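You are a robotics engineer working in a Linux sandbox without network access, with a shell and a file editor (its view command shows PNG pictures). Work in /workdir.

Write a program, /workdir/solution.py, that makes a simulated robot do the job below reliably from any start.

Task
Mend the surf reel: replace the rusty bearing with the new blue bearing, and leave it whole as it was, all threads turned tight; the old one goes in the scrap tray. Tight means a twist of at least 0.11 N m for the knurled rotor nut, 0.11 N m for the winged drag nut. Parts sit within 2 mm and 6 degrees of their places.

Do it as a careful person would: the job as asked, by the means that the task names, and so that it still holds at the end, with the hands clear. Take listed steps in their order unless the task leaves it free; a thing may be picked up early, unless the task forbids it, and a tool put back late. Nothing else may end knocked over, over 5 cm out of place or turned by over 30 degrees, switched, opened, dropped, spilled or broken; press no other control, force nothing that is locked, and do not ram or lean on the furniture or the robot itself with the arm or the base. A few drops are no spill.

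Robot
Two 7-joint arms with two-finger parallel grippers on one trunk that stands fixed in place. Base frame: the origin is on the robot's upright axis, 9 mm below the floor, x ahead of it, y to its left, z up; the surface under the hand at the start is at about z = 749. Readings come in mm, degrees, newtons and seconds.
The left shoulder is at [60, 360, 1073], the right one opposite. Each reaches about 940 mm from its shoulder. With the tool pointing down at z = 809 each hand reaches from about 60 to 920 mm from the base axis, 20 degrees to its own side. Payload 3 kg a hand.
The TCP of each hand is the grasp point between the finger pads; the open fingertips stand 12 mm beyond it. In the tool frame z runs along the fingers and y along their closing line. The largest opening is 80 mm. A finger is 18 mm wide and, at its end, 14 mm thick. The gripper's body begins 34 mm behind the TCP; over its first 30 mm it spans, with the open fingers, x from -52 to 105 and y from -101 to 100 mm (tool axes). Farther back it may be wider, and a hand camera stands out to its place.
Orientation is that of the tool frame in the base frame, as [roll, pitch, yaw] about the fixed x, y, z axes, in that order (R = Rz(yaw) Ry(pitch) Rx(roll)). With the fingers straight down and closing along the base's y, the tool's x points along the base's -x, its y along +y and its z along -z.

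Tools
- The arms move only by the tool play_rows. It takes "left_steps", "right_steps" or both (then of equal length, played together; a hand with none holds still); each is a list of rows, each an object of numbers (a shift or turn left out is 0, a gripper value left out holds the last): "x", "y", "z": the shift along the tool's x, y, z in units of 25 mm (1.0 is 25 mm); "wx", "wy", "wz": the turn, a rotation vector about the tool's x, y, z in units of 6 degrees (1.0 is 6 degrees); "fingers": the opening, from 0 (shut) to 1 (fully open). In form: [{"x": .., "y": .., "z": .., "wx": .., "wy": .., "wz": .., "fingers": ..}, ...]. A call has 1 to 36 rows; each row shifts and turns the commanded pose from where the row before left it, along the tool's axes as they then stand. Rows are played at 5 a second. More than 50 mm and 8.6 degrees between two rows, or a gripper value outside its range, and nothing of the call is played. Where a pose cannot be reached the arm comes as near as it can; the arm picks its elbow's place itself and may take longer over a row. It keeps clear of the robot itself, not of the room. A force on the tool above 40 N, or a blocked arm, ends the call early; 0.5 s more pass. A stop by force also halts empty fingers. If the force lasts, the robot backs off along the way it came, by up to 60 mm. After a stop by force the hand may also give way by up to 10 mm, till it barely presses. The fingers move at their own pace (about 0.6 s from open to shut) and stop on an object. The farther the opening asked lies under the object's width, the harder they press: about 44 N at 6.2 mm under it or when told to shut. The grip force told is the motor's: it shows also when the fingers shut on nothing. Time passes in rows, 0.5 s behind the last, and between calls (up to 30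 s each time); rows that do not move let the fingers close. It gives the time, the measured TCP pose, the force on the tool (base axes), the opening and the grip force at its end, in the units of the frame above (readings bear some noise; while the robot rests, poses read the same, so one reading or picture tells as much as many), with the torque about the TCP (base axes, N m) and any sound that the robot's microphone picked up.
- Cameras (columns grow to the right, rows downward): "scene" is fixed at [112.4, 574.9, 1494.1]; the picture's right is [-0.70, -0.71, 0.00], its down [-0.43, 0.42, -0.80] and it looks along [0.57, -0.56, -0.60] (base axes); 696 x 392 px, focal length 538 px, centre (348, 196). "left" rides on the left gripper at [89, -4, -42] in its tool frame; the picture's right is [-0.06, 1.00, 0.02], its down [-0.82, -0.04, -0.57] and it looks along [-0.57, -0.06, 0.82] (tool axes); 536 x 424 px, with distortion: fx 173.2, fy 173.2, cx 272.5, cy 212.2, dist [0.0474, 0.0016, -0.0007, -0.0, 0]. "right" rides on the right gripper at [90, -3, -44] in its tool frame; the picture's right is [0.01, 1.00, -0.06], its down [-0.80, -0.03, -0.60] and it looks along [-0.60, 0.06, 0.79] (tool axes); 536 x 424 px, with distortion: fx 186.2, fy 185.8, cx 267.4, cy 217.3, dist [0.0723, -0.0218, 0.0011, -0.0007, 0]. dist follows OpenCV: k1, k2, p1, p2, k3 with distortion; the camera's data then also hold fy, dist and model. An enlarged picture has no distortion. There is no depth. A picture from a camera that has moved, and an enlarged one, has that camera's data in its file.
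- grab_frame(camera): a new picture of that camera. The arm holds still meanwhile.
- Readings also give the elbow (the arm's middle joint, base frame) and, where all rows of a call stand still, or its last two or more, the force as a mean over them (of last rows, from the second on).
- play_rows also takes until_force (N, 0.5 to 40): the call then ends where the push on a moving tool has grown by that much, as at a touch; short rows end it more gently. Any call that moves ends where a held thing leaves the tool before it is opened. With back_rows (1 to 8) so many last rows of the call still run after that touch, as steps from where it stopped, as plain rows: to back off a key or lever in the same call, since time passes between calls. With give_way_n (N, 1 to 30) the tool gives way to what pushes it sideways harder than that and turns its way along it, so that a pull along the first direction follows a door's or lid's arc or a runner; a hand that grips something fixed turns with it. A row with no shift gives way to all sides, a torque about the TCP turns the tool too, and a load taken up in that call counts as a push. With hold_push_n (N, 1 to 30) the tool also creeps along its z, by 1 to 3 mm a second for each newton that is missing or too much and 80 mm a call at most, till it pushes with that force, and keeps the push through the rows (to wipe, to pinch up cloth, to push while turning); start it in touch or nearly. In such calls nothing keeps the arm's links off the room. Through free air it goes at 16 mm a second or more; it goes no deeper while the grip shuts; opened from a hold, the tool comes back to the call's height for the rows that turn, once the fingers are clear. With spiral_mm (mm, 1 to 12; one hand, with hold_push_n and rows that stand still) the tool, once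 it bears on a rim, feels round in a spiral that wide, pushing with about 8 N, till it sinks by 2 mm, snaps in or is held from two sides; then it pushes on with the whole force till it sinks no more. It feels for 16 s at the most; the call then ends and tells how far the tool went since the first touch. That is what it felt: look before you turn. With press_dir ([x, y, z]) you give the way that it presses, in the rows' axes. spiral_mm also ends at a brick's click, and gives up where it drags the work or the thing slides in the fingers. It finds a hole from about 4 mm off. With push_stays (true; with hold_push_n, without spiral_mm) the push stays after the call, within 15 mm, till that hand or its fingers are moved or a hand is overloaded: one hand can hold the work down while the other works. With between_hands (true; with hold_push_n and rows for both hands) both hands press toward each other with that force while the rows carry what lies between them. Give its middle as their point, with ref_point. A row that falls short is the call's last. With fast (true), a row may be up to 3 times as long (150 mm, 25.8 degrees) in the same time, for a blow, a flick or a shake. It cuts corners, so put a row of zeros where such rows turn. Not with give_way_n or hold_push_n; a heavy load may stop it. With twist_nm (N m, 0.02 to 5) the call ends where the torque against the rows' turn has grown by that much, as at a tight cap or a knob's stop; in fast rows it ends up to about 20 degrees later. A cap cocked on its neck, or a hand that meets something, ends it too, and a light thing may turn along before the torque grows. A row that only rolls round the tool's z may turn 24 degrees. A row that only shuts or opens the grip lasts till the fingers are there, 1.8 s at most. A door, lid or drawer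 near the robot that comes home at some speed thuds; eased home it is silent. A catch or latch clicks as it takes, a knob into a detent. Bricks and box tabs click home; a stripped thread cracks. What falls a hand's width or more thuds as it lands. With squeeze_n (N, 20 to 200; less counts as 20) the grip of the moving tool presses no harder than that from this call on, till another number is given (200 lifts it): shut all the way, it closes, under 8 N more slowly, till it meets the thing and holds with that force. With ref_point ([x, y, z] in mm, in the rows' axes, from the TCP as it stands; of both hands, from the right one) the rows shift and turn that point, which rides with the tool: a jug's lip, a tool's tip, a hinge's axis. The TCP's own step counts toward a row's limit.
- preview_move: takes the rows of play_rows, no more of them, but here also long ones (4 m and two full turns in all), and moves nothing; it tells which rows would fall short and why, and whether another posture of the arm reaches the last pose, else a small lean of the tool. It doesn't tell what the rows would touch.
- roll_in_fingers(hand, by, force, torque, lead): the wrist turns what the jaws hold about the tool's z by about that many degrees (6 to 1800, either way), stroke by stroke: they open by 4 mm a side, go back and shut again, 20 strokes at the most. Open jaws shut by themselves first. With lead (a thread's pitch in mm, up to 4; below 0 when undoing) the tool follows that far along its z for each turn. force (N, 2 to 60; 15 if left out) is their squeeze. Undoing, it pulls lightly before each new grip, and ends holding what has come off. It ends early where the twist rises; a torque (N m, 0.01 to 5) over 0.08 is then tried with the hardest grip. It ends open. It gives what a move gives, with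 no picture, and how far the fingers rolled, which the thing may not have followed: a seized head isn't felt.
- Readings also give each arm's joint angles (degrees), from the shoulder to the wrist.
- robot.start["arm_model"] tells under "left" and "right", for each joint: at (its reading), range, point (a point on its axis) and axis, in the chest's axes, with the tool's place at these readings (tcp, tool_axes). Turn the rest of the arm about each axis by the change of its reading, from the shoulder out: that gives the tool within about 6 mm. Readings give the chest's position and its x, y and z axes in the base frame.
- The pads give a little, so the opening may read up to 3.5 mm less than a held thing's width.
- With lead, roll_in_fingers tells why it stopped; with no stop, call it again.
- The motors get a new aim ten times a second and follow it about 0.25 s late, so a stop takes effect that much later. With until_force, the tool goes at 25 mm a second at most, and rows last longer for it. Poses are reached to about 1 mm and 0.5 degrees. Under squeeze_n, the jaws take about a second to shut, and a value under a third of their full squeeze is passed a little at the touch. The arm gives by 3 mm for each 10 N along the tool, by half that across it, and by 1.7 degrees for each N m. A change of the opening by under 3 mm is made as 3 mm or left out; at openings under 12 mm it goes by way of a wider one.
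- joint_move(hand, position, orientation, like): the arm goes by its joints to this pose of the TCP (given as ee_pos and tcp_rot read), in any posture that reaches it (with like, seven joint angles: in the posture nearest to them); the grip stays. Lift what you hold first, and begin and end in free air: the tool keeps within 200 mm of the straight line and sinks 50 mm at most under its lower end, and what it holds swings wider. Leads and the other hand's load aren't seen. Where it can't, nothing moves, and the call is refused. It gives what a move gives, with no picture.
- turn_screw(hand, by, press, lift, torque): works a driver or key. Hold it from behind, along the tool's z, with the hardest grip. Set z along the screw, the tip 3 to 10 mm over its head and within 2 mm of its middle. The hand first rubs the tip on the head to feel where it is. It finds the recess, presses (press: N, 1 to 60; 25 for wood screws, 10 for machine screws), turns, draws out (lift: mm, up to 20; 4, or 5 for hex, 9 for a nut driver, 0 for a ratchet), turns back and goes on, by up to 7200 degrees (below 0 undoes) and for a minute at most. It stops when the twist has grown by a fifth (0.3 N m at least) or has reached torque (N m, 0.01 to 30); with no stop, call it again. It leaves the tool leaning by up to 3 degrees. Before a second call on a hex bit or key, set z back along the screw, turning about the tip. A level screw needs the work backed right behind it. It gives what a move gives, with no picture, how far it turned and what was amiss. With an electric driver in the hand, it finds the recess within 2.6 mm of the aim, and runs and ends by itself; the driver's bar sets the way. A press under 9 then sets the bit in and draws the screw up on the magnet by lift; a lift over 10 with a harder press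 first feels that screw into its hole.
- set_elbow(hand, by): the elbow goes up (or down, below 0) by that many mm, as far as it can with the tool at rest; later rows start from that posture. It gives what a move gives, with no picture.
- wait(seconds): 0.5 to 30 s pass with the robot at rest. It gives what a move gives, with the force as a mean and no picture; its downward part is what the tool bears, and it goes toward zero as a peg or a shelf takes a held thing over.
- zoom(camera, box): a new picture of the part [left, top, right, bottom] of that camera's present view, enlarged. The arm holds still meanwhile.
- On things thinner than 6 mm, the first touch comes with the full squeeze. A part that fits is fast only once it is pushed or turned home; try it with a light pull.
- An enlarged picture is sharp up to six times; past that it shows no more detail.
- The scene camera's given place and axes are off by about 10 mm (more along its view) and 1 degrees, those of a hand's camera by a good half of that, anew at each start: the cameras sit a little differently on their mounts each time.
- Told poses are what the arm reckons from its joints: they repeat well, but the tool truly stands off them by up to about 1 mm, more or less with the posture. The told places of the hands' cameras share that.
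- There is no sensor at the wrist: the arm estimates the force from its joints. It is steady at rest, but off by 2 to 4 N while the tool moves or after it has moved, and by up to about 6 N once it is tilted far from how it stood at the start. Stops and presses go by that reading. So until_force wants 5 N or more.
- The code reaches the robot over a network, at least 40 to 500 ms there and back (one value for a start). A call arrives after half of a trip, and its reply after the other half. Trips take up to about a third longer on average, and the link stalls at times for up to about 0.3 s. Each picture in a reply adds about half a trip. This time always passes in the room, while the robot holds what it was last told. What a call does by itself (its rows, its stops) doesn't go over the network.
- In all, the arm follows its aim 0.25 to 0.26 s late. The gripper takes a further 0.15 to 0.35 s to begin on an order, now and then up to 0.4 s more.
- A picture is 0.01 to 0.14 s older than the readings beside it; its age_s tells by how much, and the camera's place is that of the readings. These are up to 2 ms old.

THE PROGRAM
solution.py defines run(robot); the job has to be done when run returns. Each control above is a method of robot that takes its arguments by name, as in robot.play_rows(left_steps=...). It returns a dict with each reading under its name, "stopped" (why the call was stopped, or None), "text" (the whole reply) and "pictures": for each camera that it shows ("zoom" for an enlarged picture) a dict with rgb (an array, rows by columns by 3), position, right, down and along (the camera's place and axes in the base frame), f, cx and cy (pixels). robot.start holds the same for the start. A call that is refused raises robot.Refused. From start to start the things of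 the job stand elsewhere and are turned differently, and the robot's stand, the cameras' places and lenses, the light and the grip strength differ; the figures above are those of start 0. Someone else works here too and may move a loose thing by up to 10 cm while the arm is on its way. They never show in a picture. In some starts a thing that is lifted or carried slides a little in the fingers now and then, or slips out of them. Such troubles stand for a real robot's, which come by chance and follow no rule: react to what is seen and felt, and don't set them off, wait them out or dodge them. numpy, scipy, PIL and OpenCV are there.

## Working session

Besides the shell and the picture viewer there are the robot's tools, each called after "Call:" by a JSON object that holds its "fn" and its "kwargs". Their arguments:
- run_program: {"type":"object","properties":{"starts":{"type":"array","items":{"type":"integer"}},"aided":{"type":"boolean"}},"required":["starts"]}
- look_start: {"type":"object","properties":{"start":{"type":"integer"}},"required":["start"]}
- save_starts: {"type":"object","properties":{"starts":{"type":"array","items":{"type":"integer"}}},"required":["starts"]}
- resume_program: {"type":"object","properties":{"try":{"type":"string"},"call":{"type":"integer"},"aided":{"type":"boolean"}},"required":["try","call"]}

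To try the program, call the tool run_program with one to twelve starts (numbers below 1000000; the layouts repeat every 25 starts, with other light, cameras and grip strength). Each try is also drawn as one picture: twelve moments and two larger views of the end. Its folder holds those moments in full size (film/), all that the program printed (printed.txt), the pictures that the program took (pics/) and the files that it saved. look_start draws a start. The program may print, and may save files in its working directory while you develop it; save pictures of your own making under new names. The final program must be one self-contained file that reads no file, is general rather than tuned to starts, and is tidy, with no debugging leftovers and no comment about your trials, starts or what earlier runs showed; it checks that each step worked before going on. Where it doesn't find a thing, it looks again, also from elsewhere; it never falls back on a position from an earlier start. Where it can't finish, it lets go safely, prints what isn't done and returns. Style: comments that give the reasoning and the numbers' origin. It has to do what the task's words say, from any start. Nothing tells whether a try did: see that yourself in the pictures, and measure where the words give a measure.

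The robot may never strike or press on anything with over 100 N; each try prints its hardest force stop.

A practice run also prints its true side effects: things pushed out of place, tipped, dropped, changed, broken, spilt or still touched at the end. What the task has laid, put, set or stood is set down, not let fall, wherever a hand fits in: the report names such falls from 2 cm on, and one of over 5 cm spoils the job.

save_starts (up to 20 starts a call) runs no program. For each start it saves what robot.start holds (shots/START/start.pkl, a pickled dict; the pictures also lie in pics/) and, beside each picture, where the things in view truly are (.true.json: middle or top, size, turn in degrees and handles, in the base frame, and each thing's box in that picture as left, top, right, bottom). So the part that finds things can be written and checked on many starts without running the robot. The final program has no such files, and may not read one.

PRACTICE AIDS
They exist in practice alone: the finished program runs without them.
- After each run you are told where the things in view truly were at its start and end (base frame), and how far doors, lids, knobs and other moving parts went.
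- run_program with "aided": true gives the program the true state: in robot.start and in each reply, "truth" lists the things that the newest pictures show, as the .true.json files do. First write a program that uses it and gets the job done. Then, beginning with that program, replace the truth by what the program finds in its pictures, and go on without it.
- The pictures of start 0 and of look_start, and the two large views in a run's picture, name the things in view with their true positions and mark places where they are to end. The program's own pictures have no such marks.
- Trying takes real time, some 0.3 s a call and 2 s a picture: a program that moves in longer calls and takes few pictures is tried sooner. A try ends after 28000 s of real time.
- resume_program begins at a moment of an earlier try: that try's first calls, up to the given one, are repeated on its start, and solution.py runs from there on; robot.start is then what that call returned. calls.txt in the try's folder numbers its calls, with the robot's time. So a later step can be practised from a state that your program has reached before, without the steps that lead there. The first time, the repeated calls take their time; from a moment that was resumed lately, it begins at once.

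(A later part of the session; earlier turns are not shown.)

Call:
{"fn": "run_program", "kwargs": {"starts": [300,301,302,303,304,305,306,307,308,309,310,311]}}

```text
start 300: the program ran to its end; ended at 2211 s after 1020 calls; force stops 0; side effects: none; picture: runs/100_start300/film.png
truly, at the start (base frame, mm): blue bearing middle [453.0, 65.0, 754.0], turned -21.0 degrees; surf reel rotor middle [607.0, 84.0, 861.0], turned -89.0 degrees; surf reel spool middle [599.0, 84.0, 881.0], turned -89.0 degrees; winged drag nut middle [599.0, 84.0, 915.0], turned -89.0 degrees; scrap tray top [666.0, -88.0, 753.0], turned -97.0 degrees; pawl spring middle [619.0, 333.0, 753.0], turned -167.0 degrees; scrap tray middle [666.0, -88.0, 760.0], turned -97.0 degrees; fly reel spool middle [717.0, 354.0, 769.0], turned -131.0 degrees
truly, at the end (base frame, mm): surf reel rotor middle [607.0, 85.0, 861.0], turned -88.0 degrees; surf reel spool middle [599.0, 84.0, 881.0], turned -150.0 degrees; winged drag nut middle [599.0, 84.0, 915.0], turned -173.0 degrees; rusty bearing middle [665.0, -90.0, 758.0], turned -121.0 degrees; scrap tray top [666.0, -88.0, 753.0], turned -97.0 degrees; twin grip handle middle [428.0, -635.0, 764.0], turned -101.0 degrees; brass drive gear middle [428.0, -517.0, 754.0], turned -64.0 degrees; pinion gear middle [479.0, -505.0, 756.0], turned -137.0 degrees; wooden grip middle [516.0, 518.0, 761.0], turned -71.0 degrees
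axis [598.8  84.2 749.1] slack 0.00 1.0 left
wrench . . . yaw -140 [ 43.  28.  -4. 118. -75.  55. -43.]
wrench *10 . *3 *1 *2 *2 . . yaw -157 [   6.   28.   32.  124. -102.   56.  -42.]
!! 1808.4 16 back stopped in row 10 (left hand): the held thing left
The reel is mended.
0:36 1:25 2:191 3:40 4:23 5:40 6:34 7:417 8:53 9:41 10:89 11:81 12:85 13:48 14:68 15:513 16:66 17:39 18:47 19:53 20:176 21:27 22:14

start 301: the program ran to its end; ended at 2075 s after 1020 calls; force stops 0; side effects: none; picture: runs/100_start301/film.png
truly, at the start (base frame, mm): blue bearing middle [498.0, 0.0, 746.0], turned 30.0 degrees; surf reel rotor middle [630.0, 60.0, 852.0], turned -93.0 degrees; surf reel spool middle [621.0, 60.0, 873.0], turned -93.0 degrees; winged drag nut middle [621.0, 60.0, 907.0], turned 178.0 degrees; scrap tray top [599.0, -73.0, 744.0], turned -78.0 degrees; scrap tray middle [599.0, -73.0, 751.0], turned -78.0 degrees
truly, at the end (base frame, mm): surf reel rotor middle [630.0, 60.0, 852.0], turned -93.0 degrees; surf reel spool middle [622.0, 60.0, 873.0], turned -141.0 degrees; winged drag nut middle [621.0, 60.0, 907.0], turned -16.0 degrees; rusty bearing middle [597.0, -74.0, 750.0], turned -98.0 degrees; scrap tray top [599.0, -73.0, 744.0], turned -78.0 degrees; brass drive gear middle [398.0, -544.0, 745.0], turned -80.0 degrees; twin grip handle middle [463.0, -639.0, 755.0], turned -54.0 degrees; pinion gear middle [479.0, -545.0, 748.0], turned -120.0 degrees
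axis [621.4  60.4 740.6] slack 0.95 -3.0 left
!! 286.8 05 shim stopped in row 16 (left hand): the held thing left
!! 328.5 06 gear stopped in row 13 (left hand): the held thing left
wrench . . . yaw -140 [ 16.  36.  27. 110. -86.  68. -43.]
wrench *19 . *1 *1 *2 . . . yaw -158 [  -8.   40.   49.  119. -109.   68.  -47.]
The reel is mended.
0:34 1:20 2:157 3:33 4:22 5:33 6:42 7:400 8:52 9:41 10:94 11:71 12:79 13:70 14:120 15:425 16:30 17:42 18:50 19:49 20:173 21:21 22:11

start 302: the program ran to its end; ended at 2040 s after 969 calls; force stops 0; side effects: none; picture: runs/100_start302/film.png
truly, at the start (base frame, mm): blue bearing middle [625.0, -136.0, 742.0], turned 97.0 degrees; surf reel rotor middle [755.0, -117.0, 849.0], turned -91.0 degrees; surf reel spool middle [746.0, -116.0, 869.0], turned -91.0 degrees; winged drag nut middle [746.0, -116.0, 904.0], turned 61.0 degrees; scrap tray top [743.0, -273.0, 741.0], turned -87.0 degrees; red pawl middle [723.0, 106.0, 741.0], turned 62.0 degrees; pawl spring middle [761.0, 146.0, 741.0], turned 160.0 degrees; bronze click wheel middle [674.0, 273.0, 740.0], turned -59.0 degrees; gear bridge middle [576.0, -558.0, 774.0], turned -110.0 degrees; scrap tray middle [743.0, -273.0, 748.0], turned -87.0 degrees; red pawl middle [734.0, 272.0, 741.0], turned 16.0 degrees; pawl spring middle [789.0, 229.0, 741.0], turned -114.0 degrees
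truly, at the end (base frame, mm): blue bearing middle [746.0, -116.0, 831.0], turned 50.0 degrees; surf reel rotor middle [754.0, -117.0, 849.0], turned -92.0 degrees; surf reel spool middle [746.0, -116.0, 869.0], turned -108.0 degrees; winged drag nut middle [746.0, -116.0, 903.0], turned -1.0 degrees; rusty bearing middle [743.0, -274.0, 746.0], turned -53.0 degrees; scrap tray top [743.0, -273.0, 741.0], turned -87.0 degrees
axis [ 746.2 -117.4  737. ] slack 0.66 -1.5 right
wrench . . . yaw 148 [  4.  45.  28.  98. -99.  58. -54.]
wrench *1 . *1 *1 *4 *1 . . yaw 132 [ 22.  47.  11.  88. -76.  64. -54.]
The reel is mended.
0:35 1:20 2:159 3:35 4:21 5:34 6:33 7:410 8:50 9:39 10:85 11:76 12:79 13:54 14:64 15:423 16:64 17:39 18:43 19:53 20:182 21:26 22:11

start 303: the program ran to its end; ended at 1856 s after 961 calls; force stops 0; side effects: none; picture: runs/100_start303/film.png
truly, at the start (base frame, mm): blue bearing middle [540.0, 142.0, 739.0], turned 134.0 degrees; surf reel rotor middle [661.0, 46.0, 845.0], turned -95.0 degrees; surf reel spool middle [652.0, 47.0, 866.0], turned -95.0 degrees; winged drag nut middle [652.0, 47.0, 901.0], turned -116.0 degrees; scrap tray top [618.0, -129.0, 737.0], turned -114.0 degrees; red pawl middle [627.0, 371.0, 737.0], turned -20.0 degrees; pawl spring middle [709.0, 295.0, 737.0], turned 162.0 degrees; bronze click wheel middle [617.0, 416.0, 737.0], turned -115.0 degrees; red pawl middle [691.0, 356.0, 737.0], turned -2.0 degrees; scrap tray middle [618.0, -129.0, 744.0], turned -114.0 degrees
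truly, at the end (base frame, mm): surf reel rotor middle [661.0, 47.0, 845.0], turned -95.0 degrees; surf reel spool middle [653.0, 47.0, 866.0], turned -52.0 degrees; winged drag nut middle [652.0, 47.0, 900.0], turned 173.0 degrees; rusty bearing middle [617.0, -130.0, 743.0], turned 113.0 degrees; scrap tray top [618.0, -129.0, 737.0], turned -114.0 degrees
axis [652.2  46.4 734.7] slack 0.86 -5.0 left
wrench . . . yaw -140 [ 30.  39.  11. 102. -79.  62. -47.]
wrench *19 *1 *3 *1 *14 *15 . . yaw -158 [ 20.  35.  18. 111. -98.  52. -46.]
The reel is mended.
0:32 1:17 2:146 3:32 4:20 5:33 6:32 7:384 8:48 9:39 10:78 11:73 12:76 13:52 14:54 15:393 16:28 17:35 18:41 19:39 20:167 21:20 22:10

start 304: the program ran to its end; ended at 2179 s after 1003 calls; force stops 1, the hardest at 40 N; side effects: none; picture: runs/100_start304/film.png
truly, at the start (base frame, mm): blue bearing middle [756.0, 271.0, 737.0], turned 171.0 degrees; surf reel rotor middle [778.0, 163.0, 844.0], turned -83.0 degrees; surf reel spool middle [770.0, 162.0, 864.0], turned -83.0 degrees; winged drag nut middle [770.0, 162.0, 898.0], turned -83.0 degrees; scrap tray top [699.0, -6.0, 736.0], turned -68.0 degrees; scrap tray middle [699.0, -6.0, 743.0], turned -68.0 degrees; red pawl middle [670.0, 529.0, 736.0], turned 42.0 degrees; red pawl middle [724.0, 413.0, 736.0], turned 63.0 degrees
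truly, at the end (base frame, mm): surf reel rotor middle [779.0, 163.0, 844.0], turned -83.0 degrees; surf reel spool middle [770.0, 162.0, 864.0], turned -85.0 degrees; winged drag nut middle [770.0, 162.0, 898.0], turned 164.0 degrees; rusty bearing middle [697.0, -7.0, 741.0], turned -21.0 degrees; scrap tray top [699.0, -6.0, 736.0], turned -68.0 degrees
axis [769.7 160.5 731.6] slack 0.00 7.0 left
wrench . . . yaw -128 [  4.  53.  30.  86. -90.  73. -53.]
!! 1511.3 15 nut stopped in row 16 (left hand): the force on the to
wrench *1 *1 *1 *5 *0 *9 . . yaw -146 [  -4.   48.   33.   96. -103.   60.  -55.]
The reel is mended.
0:37 1:27 2:198 3:35 4:24 5:34 6:35 7:427 8:55 9:40 10:88 11:89 12:81 13:52 14:118 15:435 16:33 17:44 18:49 19:46 20:189 21:23 22:12

start 305: the program ran to its end; ended at 2016 s after 982 calls; force stops 0; side effects: surf spool on the floor; picture: runs/100_start305/film.png
truly, at the start (base frame, mm): blue bearing middle [551.0, 162.0, 747.0], turned 173.0 degrees; surf reel rotor middle [583.0, 43.0, 853.0], turned -89.0 degrees; surf reel spool middle [575.0, 43.0, 874.0], turned -89.0 degrees; winged drag nut middle [575.0, 43.0, 909.0], turned -164.0 degrees; scrap tray top [549.0, -163.0, 745.0], turned -105.0 degrees; red pawl middle [503.0, 299.0, 745.0], turned 25.0 degrees; pawl spring middle [640.0, 362.0, 745.0], turned -171.0 degrees; scrap tray middle [549.0, -163.0, 752.0], turned -105.0 degrees; red pawl middle [478.0, 398.0, 745.0], turned -19.0 degrees; fly reel spool middle [735.0, 386.0, 761.0], turned -116.0 degrees; pawl spring middle [606.0, 429.0, 745.0], turned -162.0 degrees
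truly, at the end (base frame, mm): surf reel rotor middle [583.0, 43.0, 853.0], turned -88.0 degrees; red spool shim middle [575.0, 43.0, 871.0], turned -44.0 degrees; knurled rotor nut middle [575.0, 43.0, 854.0], turned -180.0 degrees; winged drag nut middle [455.0, 81.0, 751.0], turned 180.0 degrees; rusty bearing middle [550.0, -163.0, 751.0], turned -51.0 degrees; scrap tray top [549.0, -163.0, 745.0], turned -105.0 degrees; brass drive gear middle [471.0, -566.0, 746.0], turned -98.0 degrees; wooden grip middle [515.0, 560.0, 754.0], turned -107.0 degrees; twin grip handle middle [434.0, -716.0, 756.0], turned -80.0 degrees
axis [574.9  42.1 741.8] slack 1.77 1.0 left
wrench . . . yaw -146 [ 24.  30.  21. 118. -85.  63. -40.]
wrench *3 *15 *2 *2 *4 *7 . . yaw -160 [   6.   30.   37.  124. -103.   60.  -42.]
!! 1707.4 19 spool stopped in row 21 (left hand): the held thing left
Couldn't refit the spool: the spool wasn't found.
Not done: refit the spool; refit and tighten the drag nut; check the reel; check the scrap tray.
0:30 1:28 2:132 3:32 4:20 5:34 6:32 7:385 8:51 9:42 10:84 11:80 12:79 13:64 14:51 15:403 16:28 17:51 18:44

start 306: the program ran to its end; ended at 2341 s after 1009 calls; force stops 0; side effects: none; picture: runs/100_start306/film.png
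truly, at the start (base frame, mm): blue bearing middle [640.0, 92.0, 745.0], turned 73.0 degrees; surf reel rotor middle [538.0, 3.0, 852.0], turned -92.0 degrees; surf reel spool middle [530.0, 4.0, 872.0], turned -92.0 degrees; winged drag nut middle [530.0, 4.0, 907.0], turned 86.0 degrees; scrap tray top [476.0, -134.0, 743.0], turned -118.0 degrees; pawl spring middle [554.0, 265.0, 744.0], turned -150.0 degrees; red pawl middle [487.0, 296.0, 744.0], turned -14.0 degrees; pawl spring middle [555.0, 370.0, 744.0], turned 169.0 degrees; red pawl middle [479.0, 393.0, 744.0], turned -27.0 degrees; fly reel spool middle [715.0, 381.0, 760.0], turned -88.0 degrees; bronze click wheel middle [487.0, 436.0, 743.0], turned -97.0 degrees
truly, at the end (base frame, mm): blue bearing middle [530.0, 4.0, 833.0], turned 161.0 degrees; surf reel rotor middle [538.0, 3.0, 852.0], turned -91.0 degrees; surf reel spool middle [530.0, 4.0, 872.0], turned -81.0 degrees; winged drag nut middle [530.0, 4.0, 906.0], turned -15.0 degrees; rusty bearing middle [475.0, -134.0, 749.0], turned -5.0 degrees; scrap tray top [476.0, -134.0, 743.0], turned -118.0 degrees; brass drive gear middle [388.0, -600.0, 745.0], turned -76.0 degrees; pinion gear middle [452.0, -561.0, 747.0], turned -76.0 degrees; wooden grip middle [471.0, 495.0, 752.0], turned -120.0 degrees; twin grip handle middle [349.0, -705.0, 755.0], turned -48.0 degrees; red sealed bearing middle [484.0, -592.0, 745.0], turned -122.0 degrees; gear bridge middle [403.0, -471.0, 777.0], turned -96.0 degrees
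axis [529.4   4.  740.4] slack 1.85 -1.5 right
wrench . . . yaw 166 [  -5.   39.   56.  126. -110.   72.  -43.]
wrench *0 *1 *1 *0 *2 *0 . . yaw 150 [ 67.  29. -18. 119. -70.  50. -43.]
The reel is mended.
0:38 1:30 2:165 3:36 4:26 5:36 6:39 7:441 8:60 9:46 10:92 11:137 12:90 13:118 14:54 15:475 16:35 17:56 18:60 19:53 20:204 21:29 22:13

start 307: the program ran to its end; ended at 2648 s after 1242 calls; force stops 0; side effects: none; picture: runs/100_start307/film.png
truly, at the start (base frame, mm): blue bearing middle [614.0, -114.0, 745.0], turned 43.0 degrees; surf reel rotor middle [793.0, -79.0, 851.0], turned -85.0 degrees; surf reel spool middle [785.0, -80.0, 872.0], turned -85.0 degrees; winged drag nut middle [785.0, -80.0, 908.0], turned -112.0 degrees; scrap tray top [705.0, 85.0, 743.0], turned -166.0 degrees; red pawl middle [721.0, 208.0, 743.0], turned 2.0 degrees; scrap tray middle [705.0, 85.0, 750.0], turned -166.0 degrees; bronze click wheel middle [672.0, 314.0, 743.0], turned -89.0 degrees; red pawl middle [766.0, 208.0, 743.0], turned 77.0 degrees; wooden grip middle [683.0, 370.0, 752.0], turned -84.0 degrees
truly, at the end (base frame, mm): blue bearing middle [785.0, -80.0, 833.0], turned 91.0 degrees; surf reel rotor middle [793.0, -80.0, 851.0], turned -86.0 degrees; surf reel spool middle [785.0, -80.0, 872.0], turned -75.0 degrees; winged drag nut middle [785.0, -80.0, 906.0], turned 179.0 degrees; rusty bearing middle [704.0, 82.0, 749.0], turned -92.0 degrees; scrap tray top [705.0, 85.0, 743.0], turned -166.0 degrees
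axis [784.3 -80.8 740.4] slack 1.85 5.0 right
wrench . . . yaw 150 [ 26.  48.   3.  85. -82.  46. -61.]
!! 773.0 07 nut stopped in row 12 (right hand): the held thing lef
wrench . . . yaw 150 [ 26.  48.   2.  86. -82.  45. -61.]
!! 1204.6 07 nut stopped in row 20 (right hand): the held thing lef
!! 1521.3 12 bearing stopped in row 1 (right hand): the held thing left
!! 1760.9 15 nut stopped in row 17 (right hand): the held thing lef
wrench *5 *1 *2 . *10 *6 . . yaw 133 [ 12.  58.  30.  74. -89.  74. -60.]
The reel is mended.
0:34 1:20 2:137 3:38 4:22 5:35 6:38 7:893 8:57 9:40 10:97 11:77 12:119 13:51 14:55 15:526 16:35 17:45 18:49 19:46 20:188 21:26 22:12

start 308: the program ran to its end; ended at 1617 s after 762 calls; force stops 0; side effects: surf nut on the floor; picture: runs/100_start308/film.png
truly, at the start (base frame, mm): blue bearing middle [670.0, 123.0, 746.0], turned -48.0 degrees; surf reel rotor middle [640.0, 13.0, 852.0], turned -89.0 degrees; surf reel spool middle [632.0, 13.0, 873.0], turned -89.0 degrees; winged drag nut middle [632.0, 13.0, 907.0], turned -89.0 degrees; scrap tray top [581.0, -152.0, 744.0], turned -83.0 degrees; scrap tray middle [581.0, -152.0, 751.0], turned -83.0 degrees; gear bridge middle [476.0, -456.0, 777.0], turned -46.0 degrees; gear cover middle [692.0, -481.0, 759.0], turned -81.0 degrees; red sealed bearing middle [588.0, -520.0, 745.0], turned -52.0 degrees; pinion gear middle [519.0, -531.0, 748.0], turned -97.0 degrees
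truly, at the end (base frame, mm): surf reel rotor middle [640.0, 12.0, 852.0], turned -88.0 degrees; clicker gear middle [512.0, 183.0, 743.0], turned 1.0 degrees; red spool shim middle [512.0, 123.0, 743.0], turned 0.0 degrees; surf reel spool middle [491.0, -37.0, 765.0], turned -90.0 degrees; knurled rotor nut middle [265.0, -144.0, 7.0], turned -174.0 degrees; winged drag nut middle [482.0, 61.0, 750.0], turned -164.0 degrees; rusty bearing middle [579.0, -153.0, 750.0], turned 141.0 degrees; scrap tray top [581.0, -152.0, 744.0], turned -83.0 degrees; brass drive gear middle [457.0, -572.0, 745.0], turned -122.0 degrees
axis [632.1  12.6 740.5] slack 0.06 1.0 left
wrench . . . yaw -144 [ 34.  38.  10. 103. -78.  61. -47.]
!! 1269.8 15 nut stopped in row 24 (left hand): the held thing left
Couldn't refit and tighten the rotor nut: the rotor nut wasn't found.
Not done: refit and tighten the rotor nut; turn the rotor back; refit the clicker gear; refit the shim; refit the spool; refit and tighten the drag nut; check the reel; check the scrap tray.
0:31 1:42 2:179 3:36 4:20 5:36 6:36 7:408 8:50 9:42 10:81 11:79 12:87 13:52 14:54

start 309: the program ran to its end; ended at 2203 s after 992 calls; force stops 0; side effects: none; picture: runs/100_start309/film.png
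truly, at the start (base frame, mm): blue bearing middle [695.0, 79.0, 745.0], turned 93.0 degrees; surf reel rotor middle [771.0, -83.0, 851.0], turned -90.0 degrees; surf reel spool middle [762.0, -83.0, 872.0], turned -90.0 degrees; winged drag nut middle [762.0, -83.0, 907.0], turned 22.0 degrees; scrap tray top [767.0, -237.0, 743.0], turned -123.0 degrees; red pawl middle [705.0, 236.0, 743.0], turned 81.0 degrees; red pawl middle [714.0, 284.0, 743.0], turned 3.0 degrees; wooden grip middle [691.0, 356.0, 752.0], turned -104.0 degrees; bronze click wheel middle [791.0, 289.0, 743.0], turned -54.0 degrees; pawl spring middle [815.0, 155.0, 743.0], turned -169.0 degrees
truly, at the end (base frame, mm): blue bearing middle [763.0, -83.0, 833.0], turned 124.0 degrees; surf reel rotor middle [771.0, -84.0, 851.0], turned -89.0 degrees; surf reel spool middle [762.0, -83.0, 872.0], turned -49.0 degrees; winged drag nut middle [762.0, -83.0, 906.0], turned 179.0 degrees; rusty bearing middle [765.0, -237.0, 749.0], turned -54.0 degrees; scrap tray top [767.0, -237.0, 743.0], turned -123.0 degrees
axis [762.4 -84.1 741. ] slack 1.40 0.5 right
wrench . . . yaw 150 [ 18.  45.  13.  91. -90.  51. -57.]
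wrench *1 *1 *7 *1 *6 *8 . . yaw 134 [ 14.  53.  26.  81. -87.  71. -56.]
The reel is mended.
0:36 1:35 2:177 3:35 4:25 5:36 6:36 7:436 8:53 9:41 10:99 11:81 12:90 13:103 14:55 15:458 16:35 17:39 18:48 19:44 20:190 21:29 22:12

start 310: the program ran to its end; ended at 2039 s after 1027 calls; force stops 1, the hardest at 40 N; side effects: none; picture: runs/100_start310/film.png
truly, at the start (base frame, mm): blue bearing middle [420.0, 100.0, 739.0], turned 65.0 degrees; surf reel rotor middle [550.0, 54.0, 846.0], turned -93.0 degrees; surf reel spool middle [542.0, 55.0, 866.0], turned -93.0 degrees; winged drag nut middle [542.0, 55.0, 901.0], turned -9.0 degrees; scrap tray top [491.0, -93.0, 738.0], turned -81.0 degrees; surf reel leaflet middle [798.0, 55.0, 866.0], turned -79.0 degrees; red pawl middle [535.0, 322.0, 738.0], turned 68.0 degrees; scrap tray middle [491.0, -93.0, 745.0], turned -81.0 degrees; fly reel spool middle [732.0, 368.0, 754.0], turned -158.0 degrees; pawl spring middle [639.0, 375.0, 738.0], turned 165.0 degrees; red pawl middle [513.0, 393.0, 738.0], turned -7.0 degrees; gear cover middle [515.0, -441.0, 753.0], turned -66.0 degrees
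truly, at the end (base frame, mm): surf reel rotor middle [550.0, 55.0, 846.0], turned -94.0 degrees; surf reel spool middle [542.0, 55.0, 866.0], turned -156.0 degrees; winged drag nut middle [542.0, 55.0, 900.0], turned 165.0 degrees; rusty bearing middle [490.0, -93.0, 743.0], turned 72.0 degrees; scrap tray top [491.0, -93.0, 738.0], turned -81.0 degrees; twin grip handle middle [351.0, -605.0, 749.0], turned -140.0 degrees; pinion gear middle [448.0, -582.0, 741.0], turned -99.0 degrees
axis [541.8  55.2 734.1] slack 1.28 -3.5 left
wrench . . . yaw -144 [ 35.  26.  11. 123. -80.  60. -37.]
!! 903.8 10 bearing stopped in row 7 (left hand): the force on the too
wrench *1 *1 . *18 *22 *8 . . yaw -162 [   9.   26.   34.  130. -103.   58.  -37.]
The reel is mended.
0:31 1:18 2:164 3:35 4:23 5:34 6:37 7:387 8:49 9:41 10:89 11:74 12:177 13:50 14:51 15:408 16:31 17:52 18:39 19:44 20:168 21:20 22:10

start 311: the program ran to its end; ended at 1845 s after 952 calls; force stops 0; side effects: none; picture: runs/100_start311/film.png
truly, at the start (base frame, mm): blue bearing middle [662.0, 402.0, 752.0], turned -20.0 degrees; surf reel rotor middle [794.0, 155.0, 859.0], turned -86.0 degrees; surf reel spool middle [786.0, 154.0, 879.0], turned -86.0 degrees; winged drag nut middle [786.0, 154.0, 915.0], turned 108.0 degrees; scrap tray top [582.0, 244.0, 751.0], turned 108.0 degrees; scrap tray middle [582.0, 244.0, 758.0], turned 108.0 degrees; red pawl middle [695.0, 434.0, 751.0], turned 34.0 degrees
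truly, at the end (base frame, mm): surf reel rotor middle [794.0, 155.0, 859.0], turned -86.0 degrees; surf reel spool middle [785.0, 154.0, 879.0], turned -74.0 degrees; winged drag nut middle [786.0, 154.0, 913.0], turned 164.0 degrees; rusty bearing middle [580.0, 243.0, 756.0], turned -140.0 degrees; scrap tray top [582.0, 244.0, 751.0], turned 108.0 degrees
axis [786.6 154.7 748.6] slack 1.33 4.5 left
wrench . . . yaw -128 [  8.  52.  26.  81. -85.  71. -57.]
wrench *7 *1 *0 *1 *1 *0 . . yaw -145 [  8.  45.  19.  92. -93.  52. -58.]
The reel is mended.
0:32 1:22 2:136 3:30 4:20 5:32 6:32 7:386 8:47 9:36 10:85 11:71 12:74 13:46 14:53 15:388 16:28 17:39 18:43 19:43 20:168 21:19 22:11
```

```bash
cd /workdir; cp solution.py dev/old/solution_100.py; cat dev/tr.sh; sh dev/tr.sh 100 305 19 | head -30; echo; sh dev/tr.sh 100 308 15 | head -30; cat dev/falls.py
```

```text
# usage: tr.sh run start step [grep -v pattern]
awk "/===== $3 /{f=1} /===== $(($3+1)) /{f=0} f" /workdir/runs/$1_start$2/trace.txt | grep -v "${4:-XXXX}" | sed -e 's/ Tz=.*//; s/  */ /g; s/\[ /[/g; s/ t=[0-9.]*//; s/ -> / /; s/; the commanded.*//; s/stopped in row/stop/; s/the force on the tool/force/; s/ g=[0-9]*//' | cut -c1-150
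===== 19 refit the spool
 travel 0 True #835 l at=[-139.4 -50.4 190. ] y=0 l=0 w=30.4 F=[-1.1 1.8 0.2]
 roll -180 True #838 l at=[-139.9 -50.5 189.6] y=-180 l=0 w=30.4 F=[-1.4 2.3 -1.3]
 spot (0, 0) 0.0 0.78 0.83 [-139.4 -50.9] [-138.6 -51. ]
 sight spool 0.81 #840 l at=[-139.9 -50.5 189.7] y=-180 l=0 w=30.4 F=[-1.5 2.3 -1.3]
 move -15.0 0.0 True #843 l at=[-138.8 -50.6 14.7] y=-15 l=0 w=70.4 F=[-2.4 0.8 0.2]
 feel True #843 l at=[-138.8 -50.6 14.7] y=-15 l=0 w=70.4 F=[-2.4 0.8 0.2]
 travel -15.0 0.0 70 True #843 l at=[-138.8 -50.6 14.7] y=-15 l=0 w=70.4 F=[-2.4 0.8 0.2]
 settle 0.6 None #843 l at=[-138.8 -50.6 14.7] y=-15 l=0 w=70.4 F=[-2.4 0.8 0.2]
 move -15.0 0.0 True #844 l at=[-138.4 -50.8 -0.2] y=-15 l=0 w=70.4 F=[-2.1 0.8 0.2]
 feel True #844 l at=[-138.4 -50.8 -0.2] y=-15 l=0 w=70.4 F=[-2.1 0.8 0.2]
 move True #845 l at=[-138.3 -50.8 -0.1] y=-15 l=0 w=70.4 F=[-2. 0.9 0.1]
 move True #846 l at=[-140. -51.1 -0.2] y=-15 l=0 w=70.4 F=[-0.8 1.2 0.2]
 move True #847 l at=[-138.4 -50.7 0.1] y=-15 l=0 w=70.4 F=[-1.3 1.9 -0.2]
 move True #848 l at=[-139.8 -50.9 -0.1] y=-15 l=0 w=70.4 F=[-0.8 1.9 -1.2]
 move True #849 l at=[-139. -51.5 -0. ] y=-15 l=0 w=70.4 F=[-2.2 1.5 -1.6]
 settle 0.6 None #849 l at=[-139. -51.5 -0. ] y=-15 l=0 w=70.4 F=[-2.2 1.5 -1.6]
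 grip 54 200 True #850 l at=[-139. -51.1 -0.2] y=-15 l=0 w=53.6 F=[-1.5 1.2 -1.5]
 pick spool -15.0 True #850 l at=[-139. -51.1 -0. ] y=-15 l=0 w=53.6 F=[-1.5 1.2 -1.5]
 move -15.0 0.0 True #851 l at=[-139. -51.1 12.1] y=-15 l=0 w=53.6 F=[-1.9 0.8 -2.2]
 feel True #851 l at=[-139. -51.1 12.1] y=-15 l=0 w=53.6 F=[-1.9 0.8 -2.2]
 fetch spool None #851 l at=[-139. -51.1 12.1] y=-15 l=0 w=53.6 F=[-1.9 0.8 -2.2]
 | heard: thud
 | stop 21 (left hand): the held thing left the tool
 | heard: thud, thud
 move 1.0 0.0 True #856 l at=[0. -0.1 122.6] y=1 l=0 w=69.8 F=[-3.6 0.8 -0.3]
 feel True #856 l at=[0. -0.1 122.6] y=1 l=0 w=69.8 F=[-3.6 0.8 -0.3]
 travel 1.0 0.0 70 True #856 l at=[0. -0.1 122.6] y=1 l=0 w=69.8 F=[-3.6 0.8 -0.3]
 settle 0.6 None #856 l at=[0. -0.1 122.6] y=1 l=0 w=69.8 F=[-3.6 0.8 -0.3]
 move 1.0 0.0 True #857 l at=[0.4 0.3 107.8] y=1 l=0 w=69.8 F=[-2.3 -0.1 0.7]

===== 15 refit and tighten the rotor nut
 travel 0 True #594 l at=[-180.1 100. 188.8] y=0 l=0 w=16.4 F=[-1.8 -0.8 -1. ]
 roll -180 True #597 l at=[-179.7 99.1 188.9] y=-180 l=0 w=16.4 F=[-0.2 -0.9 -0.3]
 spot (0, 0) 0.0 0.8 0.8 [-181.1 100.7] [-180.1 100.2]
 sight rotor nut 0.8 #599 l at=[-179.8 100.2 189. ] y=-180 l=0 w=16.4 F=[-1. -1.3 -0.6]
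 move 0.0 0.0 True #603 l at=[-180.5 100.8 9.6] y=0 l=0 w=27.3 F=[-1.6 -0.3 1.9]
 feel True #603 l at=[-180.5 100.8 9.6] y=0 l=0 w=27.3 F=[-1.6 -0.3 1.9]
 travel 0.0 0.0 27 True #603 l at=[-180.5 100.8 9.6] y=0 l=0 w=27.3 F=[-1.6 -0.3 1.9]
 settle 0.6 None #603 l at=[-180.5 100.8 9.6] y=0 l=0 w=27.3 F=[-1.6 -0.3 1.9]
 move 0.0 0.0 True #604 l at=[-180. 100.8 0.7] y=0 l=0 w=27.3 F=[-1.4 -0.6 1.3]
 feel True #604 l at=[-180. 100.8 0.7] y=0 l=0 w=27.3 F=[-1.4 -0.6 1.3]
 move True #605 l at=[-180.3 100.7 -0.4] y=0 l=0 w=27.3 F=[-1.9 -1.4 0.7]
 settle 0.6 None #605 l at=[-180.3 100.7 -0.4] y=0 l=0 w=27.3 F=[-1.9 -1.4 0.7]
 grip 19.1 200 True #606 l at=[-180.3 100.6 -0.4] y=0 l=0 w=18.7 F=[-1.8 -1.4 0.6]
 pick rotor nut 0.0 True #606 l at=[-180.6 100.6 0. ] y=0 l=0 w=18.7 F=[-1.8 -1.4 0.6]
 move 0.0 0.0 True #607 l at=[-181. 100.5 12.3] y=0 l=0 w=18.7 F=[-2.4 -0.4 -0.1]
 feel True #607 l at=[-181. 100.5 12.3] y=0 l=0 w=18.7 F=[-2.4 -0.4 -0.1]
 fetch rotor nut None #607 l at=[-181. 100.5 12.3] y=0 l=0 w=18.7 F=[-2.4 -0.4 -0.1]
 | heard: thud
 | stop 24 (left hand): the held thing left the tool
 | heard: thud
 move -44.0 0.0 True #612 l at=[-0.2 -0.4 121.3] y=-44 l=0 w=26.9 F=[-2. -1.3 1.6]
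 feel True #612 l at=[-0.2 -0.4 121.3] y=-44 l=0 w=26.9 F=[-2. -1.3 1.6]
 travel -44.0 0.0 27 True #612 l at=[-0.2 -0.4 121.3] y=-44 l=0 w=26.9 F=[-2. -1.3 1.6]
 settle 0.6 None #612 l at=[-0.2 -0.4 121.3] y=-44 l=0 w=26.9 F=[-2. -1.3 1.6]
 move -44.0 0.0 True #613 l at=[-0.1 0.2 112.7] y=-44 l=0 w=26.9 F=[-3. 0. 2.9]
 feel True #613 l at=[-0.1 0.2 112.7] y=-44 l=0 w=26.9 F=[-3. 0. 2.9]
 settle 0.6 None #613 l at=[-0.1 0.2 112.7] y=-44 l=0 w=26.9 F=[-3. 0. 2.9]
 grip 19.1 200 False #614 l at=[-0.3 -0.1 112.8] y=-44 l=0 w=5.9 F=[-4.1 -0.7 3. ]
 pick rotor nut -44.0 False #615 l at=[-0.3 -0. 112.8] y=-44 l=0 w=26.9 F=[-3.2 -0.2 2.9]
import glob,re,sys,numpy as np
for f in sorted(glob.glob('/workdir/runs/0[6-9][0-9]_start*/trace.txt')+glob.glob('/workdir/runs/1[0-9][0-9]_start*/trace.txt')):
    L=open(f).read().split('\n');held=None
    if not any('===== 0 ' in l for l in L[:3]): continue
    for i,l in enumerate(L):
        m=re.match(r'\s+pick (.*?) (-?[\d.]+)( 20)? -> True.*at=\[(.*?)\]',l)
        if m: held=None if m[3] else (m[1],np.array(m[4].split(),float))
        if 'left the tool' in l and held:
            for k in range(i,len(L)):
                m=re.match(r'\s+pick %s -?[\d.]+ -> True.*at=\[(.*?)\]'%held[0],L[k])
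                if m: break
            sp=[x for x in L[i:k] if x.strip().startswith('spot')]
            print(f.split('/')[3],held[0].ljust(14),'from',held[1].round(),'found',m and np.array(m[1].split(),float).round(),sp and m and sp[-1].split(')')[0][8:]);held=None
```

View /workdir/runs/100_start305/film.png

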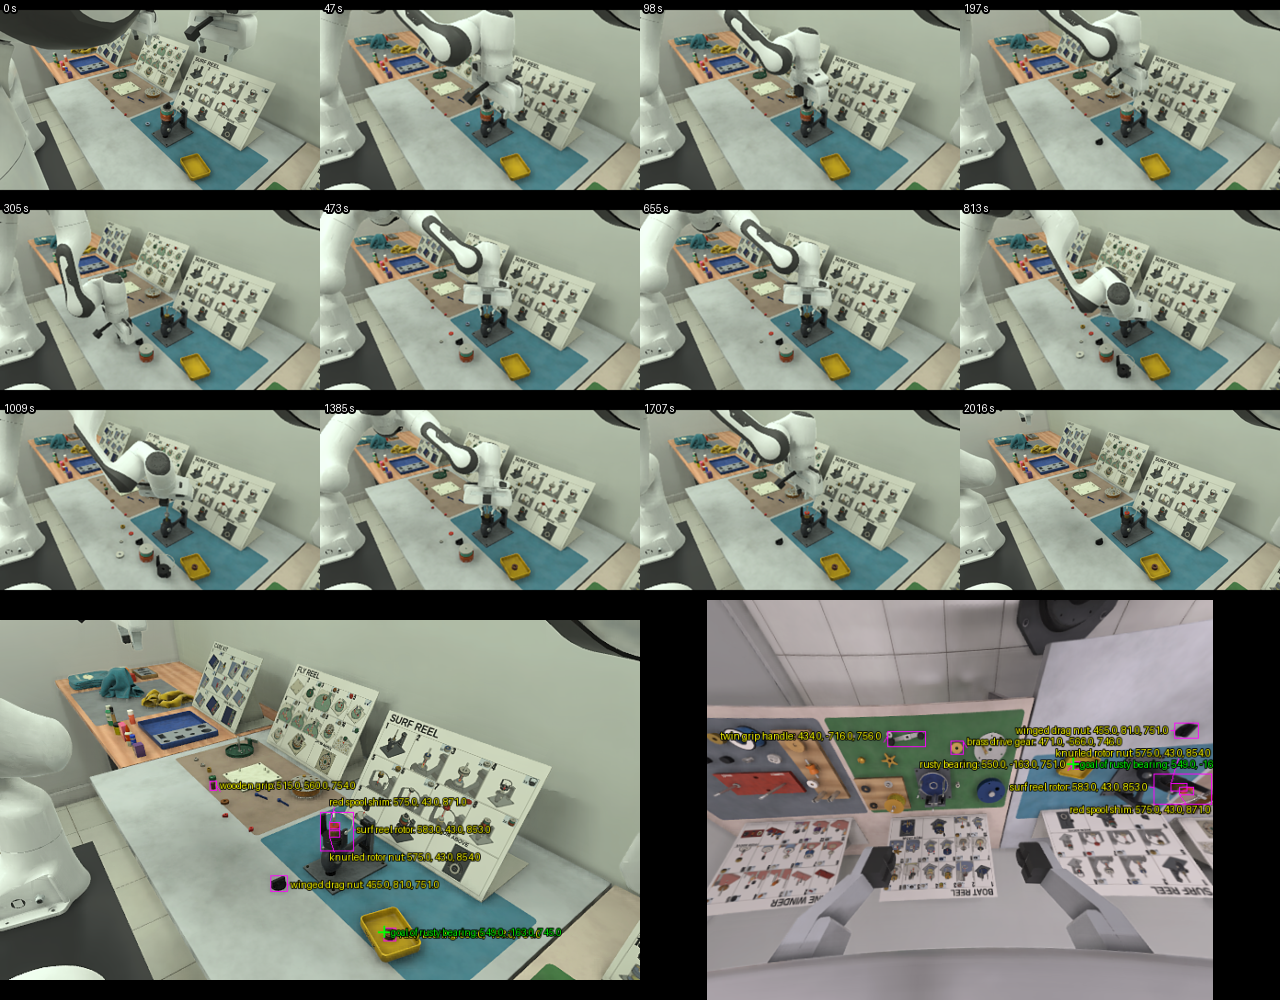

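```bash
cd /workdir; python3 dev/falls.py; cat dev/z_trace.py; cat dev/z_log.py
```

```text
064_start85 blue bearing   from [ 28. 272.   0.] found None []
065_start101 shim           from [-119.  120.   -0.] found [-66.  67.  -0.] (0, 0
065_start104 spool          from [-160.   99.    0.] found [-225.   11.    0.] (180, 0
067_start133 rotor nut      from [-232.  110.   -0.] found None None
067_start133 rotor          from [-130.  190.   -0.] found None None
067_start133 retainer       from [-170. -110.    0.] found None None
068_start158 rusty bearing  from [-181.  190.    0.] found [-166.  142.    0.] (0, 0
068_start158 blue bearing   from [ 38. 111.   0.] found [47. 92. -0.] (90, 0
073_start161 rotor          from [ 0. -0. 84.] found None []
073_start175 rotor nut      from [  0.   0. 111.] found None []
075_start179 drag nut       from [  0.  -0. 163.] found None None
075_start180 drag nut       from [  0.  -0. 163.] found [ -0.  -0. 163.] []
075_start181 drag nut       from [ -0.  -0. 163.] found None None
075_start183 drag nut       from [ -0.   0. 163.] found [  0.   0. 163.] []
075_start183 drag nut       from [  0.   0. 163.] found [  0.   0. 163.] []
075_start183 drag nut       from [  0.   0. 163.] found None []
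077_start181 rotor nut      from [ -0.   0. 111.] found None None
079_start211 rotor          from [-208. -193.    0.] found None None
081_start209 drag nut       from [-120.  -40.   -0.] found None []
082_start225 shim           from [ -1.  -0. 127.] found [-118.  -74.    0.] (0, 0
082_start225 rusty bearing  from [-119. -190.    0.] found [-119. -192.   -0.] (0, 0
082_start227 retainer       from [ 0.  0. 91.] found [-210.   20.    0.] (0, 0
082_start227 clicker gear   from [-249.  -34.    0.] found [-249.  -34.    0.] (0, 0
082_start229 shim           from [-130.   99.    0.] found [-130.   99.    0.] (0, 0
083_start251 rotor nut      from [  0.  -0. 111.] found [-154.   52.    0.] (0, 0
083_start252 rotor nut      from [ -0.   0. 111.] found [-122.  102.    0.] (0, 0
083_start252 blue bearing   from [-122.  -20.   -0.] found [-76. -22.   0.] (0, 0
083_start252 rotor          from [-140. -289.    0.] found [-168. -409.    5.] (90, -152
083_start253 retainer       from [-189.  180.    0.] found [-41. 188.  -0.] (0, 0
083_start260 retainer       from [ 0. -0. 91.] found [-110.  157.   -0.] (0, 0
083_start260 blue bearing   from [-75.  25.  -0.] found [-82.  29.  -0.] (0, 0
083_start260 rotor nut      from [-179.  -10.    0.] found None None
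092_start252 rotor nut      from [ -0.   0. 111.] found [-170.  117.   -0.] (180, 0
092_start252 rotor nut      from [-170.  117.   -0.] found [-243.   75.   -0.] (0, 0
092_start282 retainer       from [-200. -100.    0.] found None None
092_start283 rotor nut      from [-130.  170.    0.] found [-136.  218.    0.] (90, 0
092_start283 rotor nut      from [-172.  160.    0.] found [-226.   -6.    0.] (0, 0
100_start301 shim           from [  0.  -0. 127.] found [-194.    4.   -0.] (0, 0
100_start301 clicker gear   from [ -0.   0. 121.] found [-129. -118.   -0.] (0, 0
100_start305 spool          from [-139.  -51.   -0.] found None None
100_start307 rotor nut      from [ -0.  -0. 111.] found [  0.   0. 111.] []
100_start307 rotor nut      from [  0.   0. 111.] found [-174.   17.   -0.] (180, 0
100_start307 blue bearing   from [-171.  -34.   -0.] found [-168.  -33.    0.] (0, 0
100_start307 rotor nut      from [-174.   17.   -0.] found [-232.    7.    0.] (0, 0
100_start308 rotor nut      from [-181.  101.    0.] found None None
# ---------------- development trace ----------------
np.set_printoptions(precision=1, suppress=True, linewidth=200)
_TR = open("trace.txt", "w"); _S = {"job": None, "calls": 0}
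def _t(*a): print(*a, file=_TR, flush=True)
def _state(h):
    j = _S["job"]; ax = j.axis if j is not None and j.axis is not None else np.zeros(3)
    return f"#{_S['calls']} t={h.reply['clock']} {h.side[0]} at={h.place-ax} y={h.yaw:.0f} l={h.lean:.0f} w={h.width} g={h.read('grasp_force'):.0f} F={h.read('contact_force')} Tz={h.read('torque')[2]} j={h.read('joint angles')[[2,0,1,6]].round()} err={h.place-h.aim} nud={h.nudge}"
def _wrap(cls, name, depth):
    f = getattr(cls, name)
    def g(self, *a, **k):
        r = f(self, *a, **k)
        h = self if isinstance(self, Hand) else self.hand
        args = [x.name if isinstance(x, Part) else round(x, 1) for x in a if isinstance(x, (Part, int, float))]
        if h is not None: _t(" " * depth + name, *args, "->", r if not isinstance(r, (list, View, tuple)) else round(r[0], 2) if name == "sight" else "..", _state(h))
        return r
    setattr(cls, name, g)
for _n in ("move", "roll", "feel", "grip", "settle", "press", "unwind"): _wrap(Hand, _n, 4)
for _n in ("travel", "pick", "set_down", "fetch", "lower", "sight", "sight_tray", "stand_up"): _wrap(Bench, _n, 2)
class _Robot:
    def __init__(s, r): s.r = r; s.start = r.start; s.Refused = r.Refused
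    def __getattr__(s, n):
        f = getattr(s.r, n)
        def g(**k):
            _S["calls"] += 1; r = f(**k)
            known = ('clock', 'left_', 'right_', 'chest ', 'left joints', 'right joints', 'stops so far')
            if n in ("play_rows", "joint_move"):
                for l in r["text"].split("\n"):
                    if not l.startswith(known): _t("      |", l[:200])
                    if "left the tool" in l or "passed its limit" in l or "out of reach" in l and _S.get("oor") != _LOG["tag"]:
                        print("!!", r["clock"], _LOG["tag"], l[:50])
                        if "out of reach" in l: _S["oor"] = _LOG["tag"]
            if n in ("zoom", "grab_frame"): _note(r)
            return r
        return g
_SEEN = {}
def _note(r):
    names = [t["name"] for t in r.get("truth") or []]
    for t in r.get("truth") or []:
        if names.count(t["name"]) > 1 or "pawl" in t["name"]: continue
        c = np.array(t.get("centre") or t.get("top")); old = _SEEN.get(t["name"]); _SEEN[t["name"]] = c
        j = _S["job"]; ax = j.axis if j.axis is not None else np.zeros(3)
        if old is None or np.linalg.norm(c - old) > 1.9: _t("   TRUTH", r.get("clock"), t["name"], None if old is None else old - ax, "->", c - ax, t.get("yaw"), t.get("tilt"))
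_sr = Shape.spot
def _spot(self, views, *a):
    r = _sr(self, views, *a); ax = _S["job"].axis; _t("   spot", r[0], r[1], *r[2].round(2), *(r[3] - (0 if ax is None else ax))[:2, :2]); return r
Shape.spot = _spot
def _truth(job, hand=None):
    h = hand or job.hand; out = {}
    for cam in (h.side, "scene"):
        for t in job.robot.grab_frame(camera=cam).get("truth") or []: out.setdefault(t["name"], t)
    return out
# ---------------- development logging ----------------
import pickle as _pk
_LOG = {"n": 0, "tag": ""}
def _save(hand, view, kind, target=None):
    p = dict(view.picture); p["rgb"] = cv2.imencode(".png", np.asarray(p["rgb"], np.uint8))[1].tobytes()
    d = dict(picture=p, kind=kind, target=target, tag=_LOG["tag"], tcp=hand.tcp, axes=hand.axes, yaw=hand.yaw, lean=hand.lean,
             width=hand.width, side=hand.side, fix=hand.fix, truth=hand.reply.get("truth"), clock=hand.reply.get("clock"))
    _pk.dump(d, open("v%03d_%s.pkl" % (_LOG["n"], _LOG["tag"].replace(" ", "-")), "wb")); _LOG["n"] += 1
_cu, _pi = Hand.close_up, Hand.picture
def _close_up(self, target, radius):
    v = _cu(self, target, radius); _save(self, v, "zoom", np.array(target)); return v
def _picture(self):
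    v = _pi(self); _save(self, v, "plain"); return v
Hand.close_up, Hand.picture = _close_up, _picture
```

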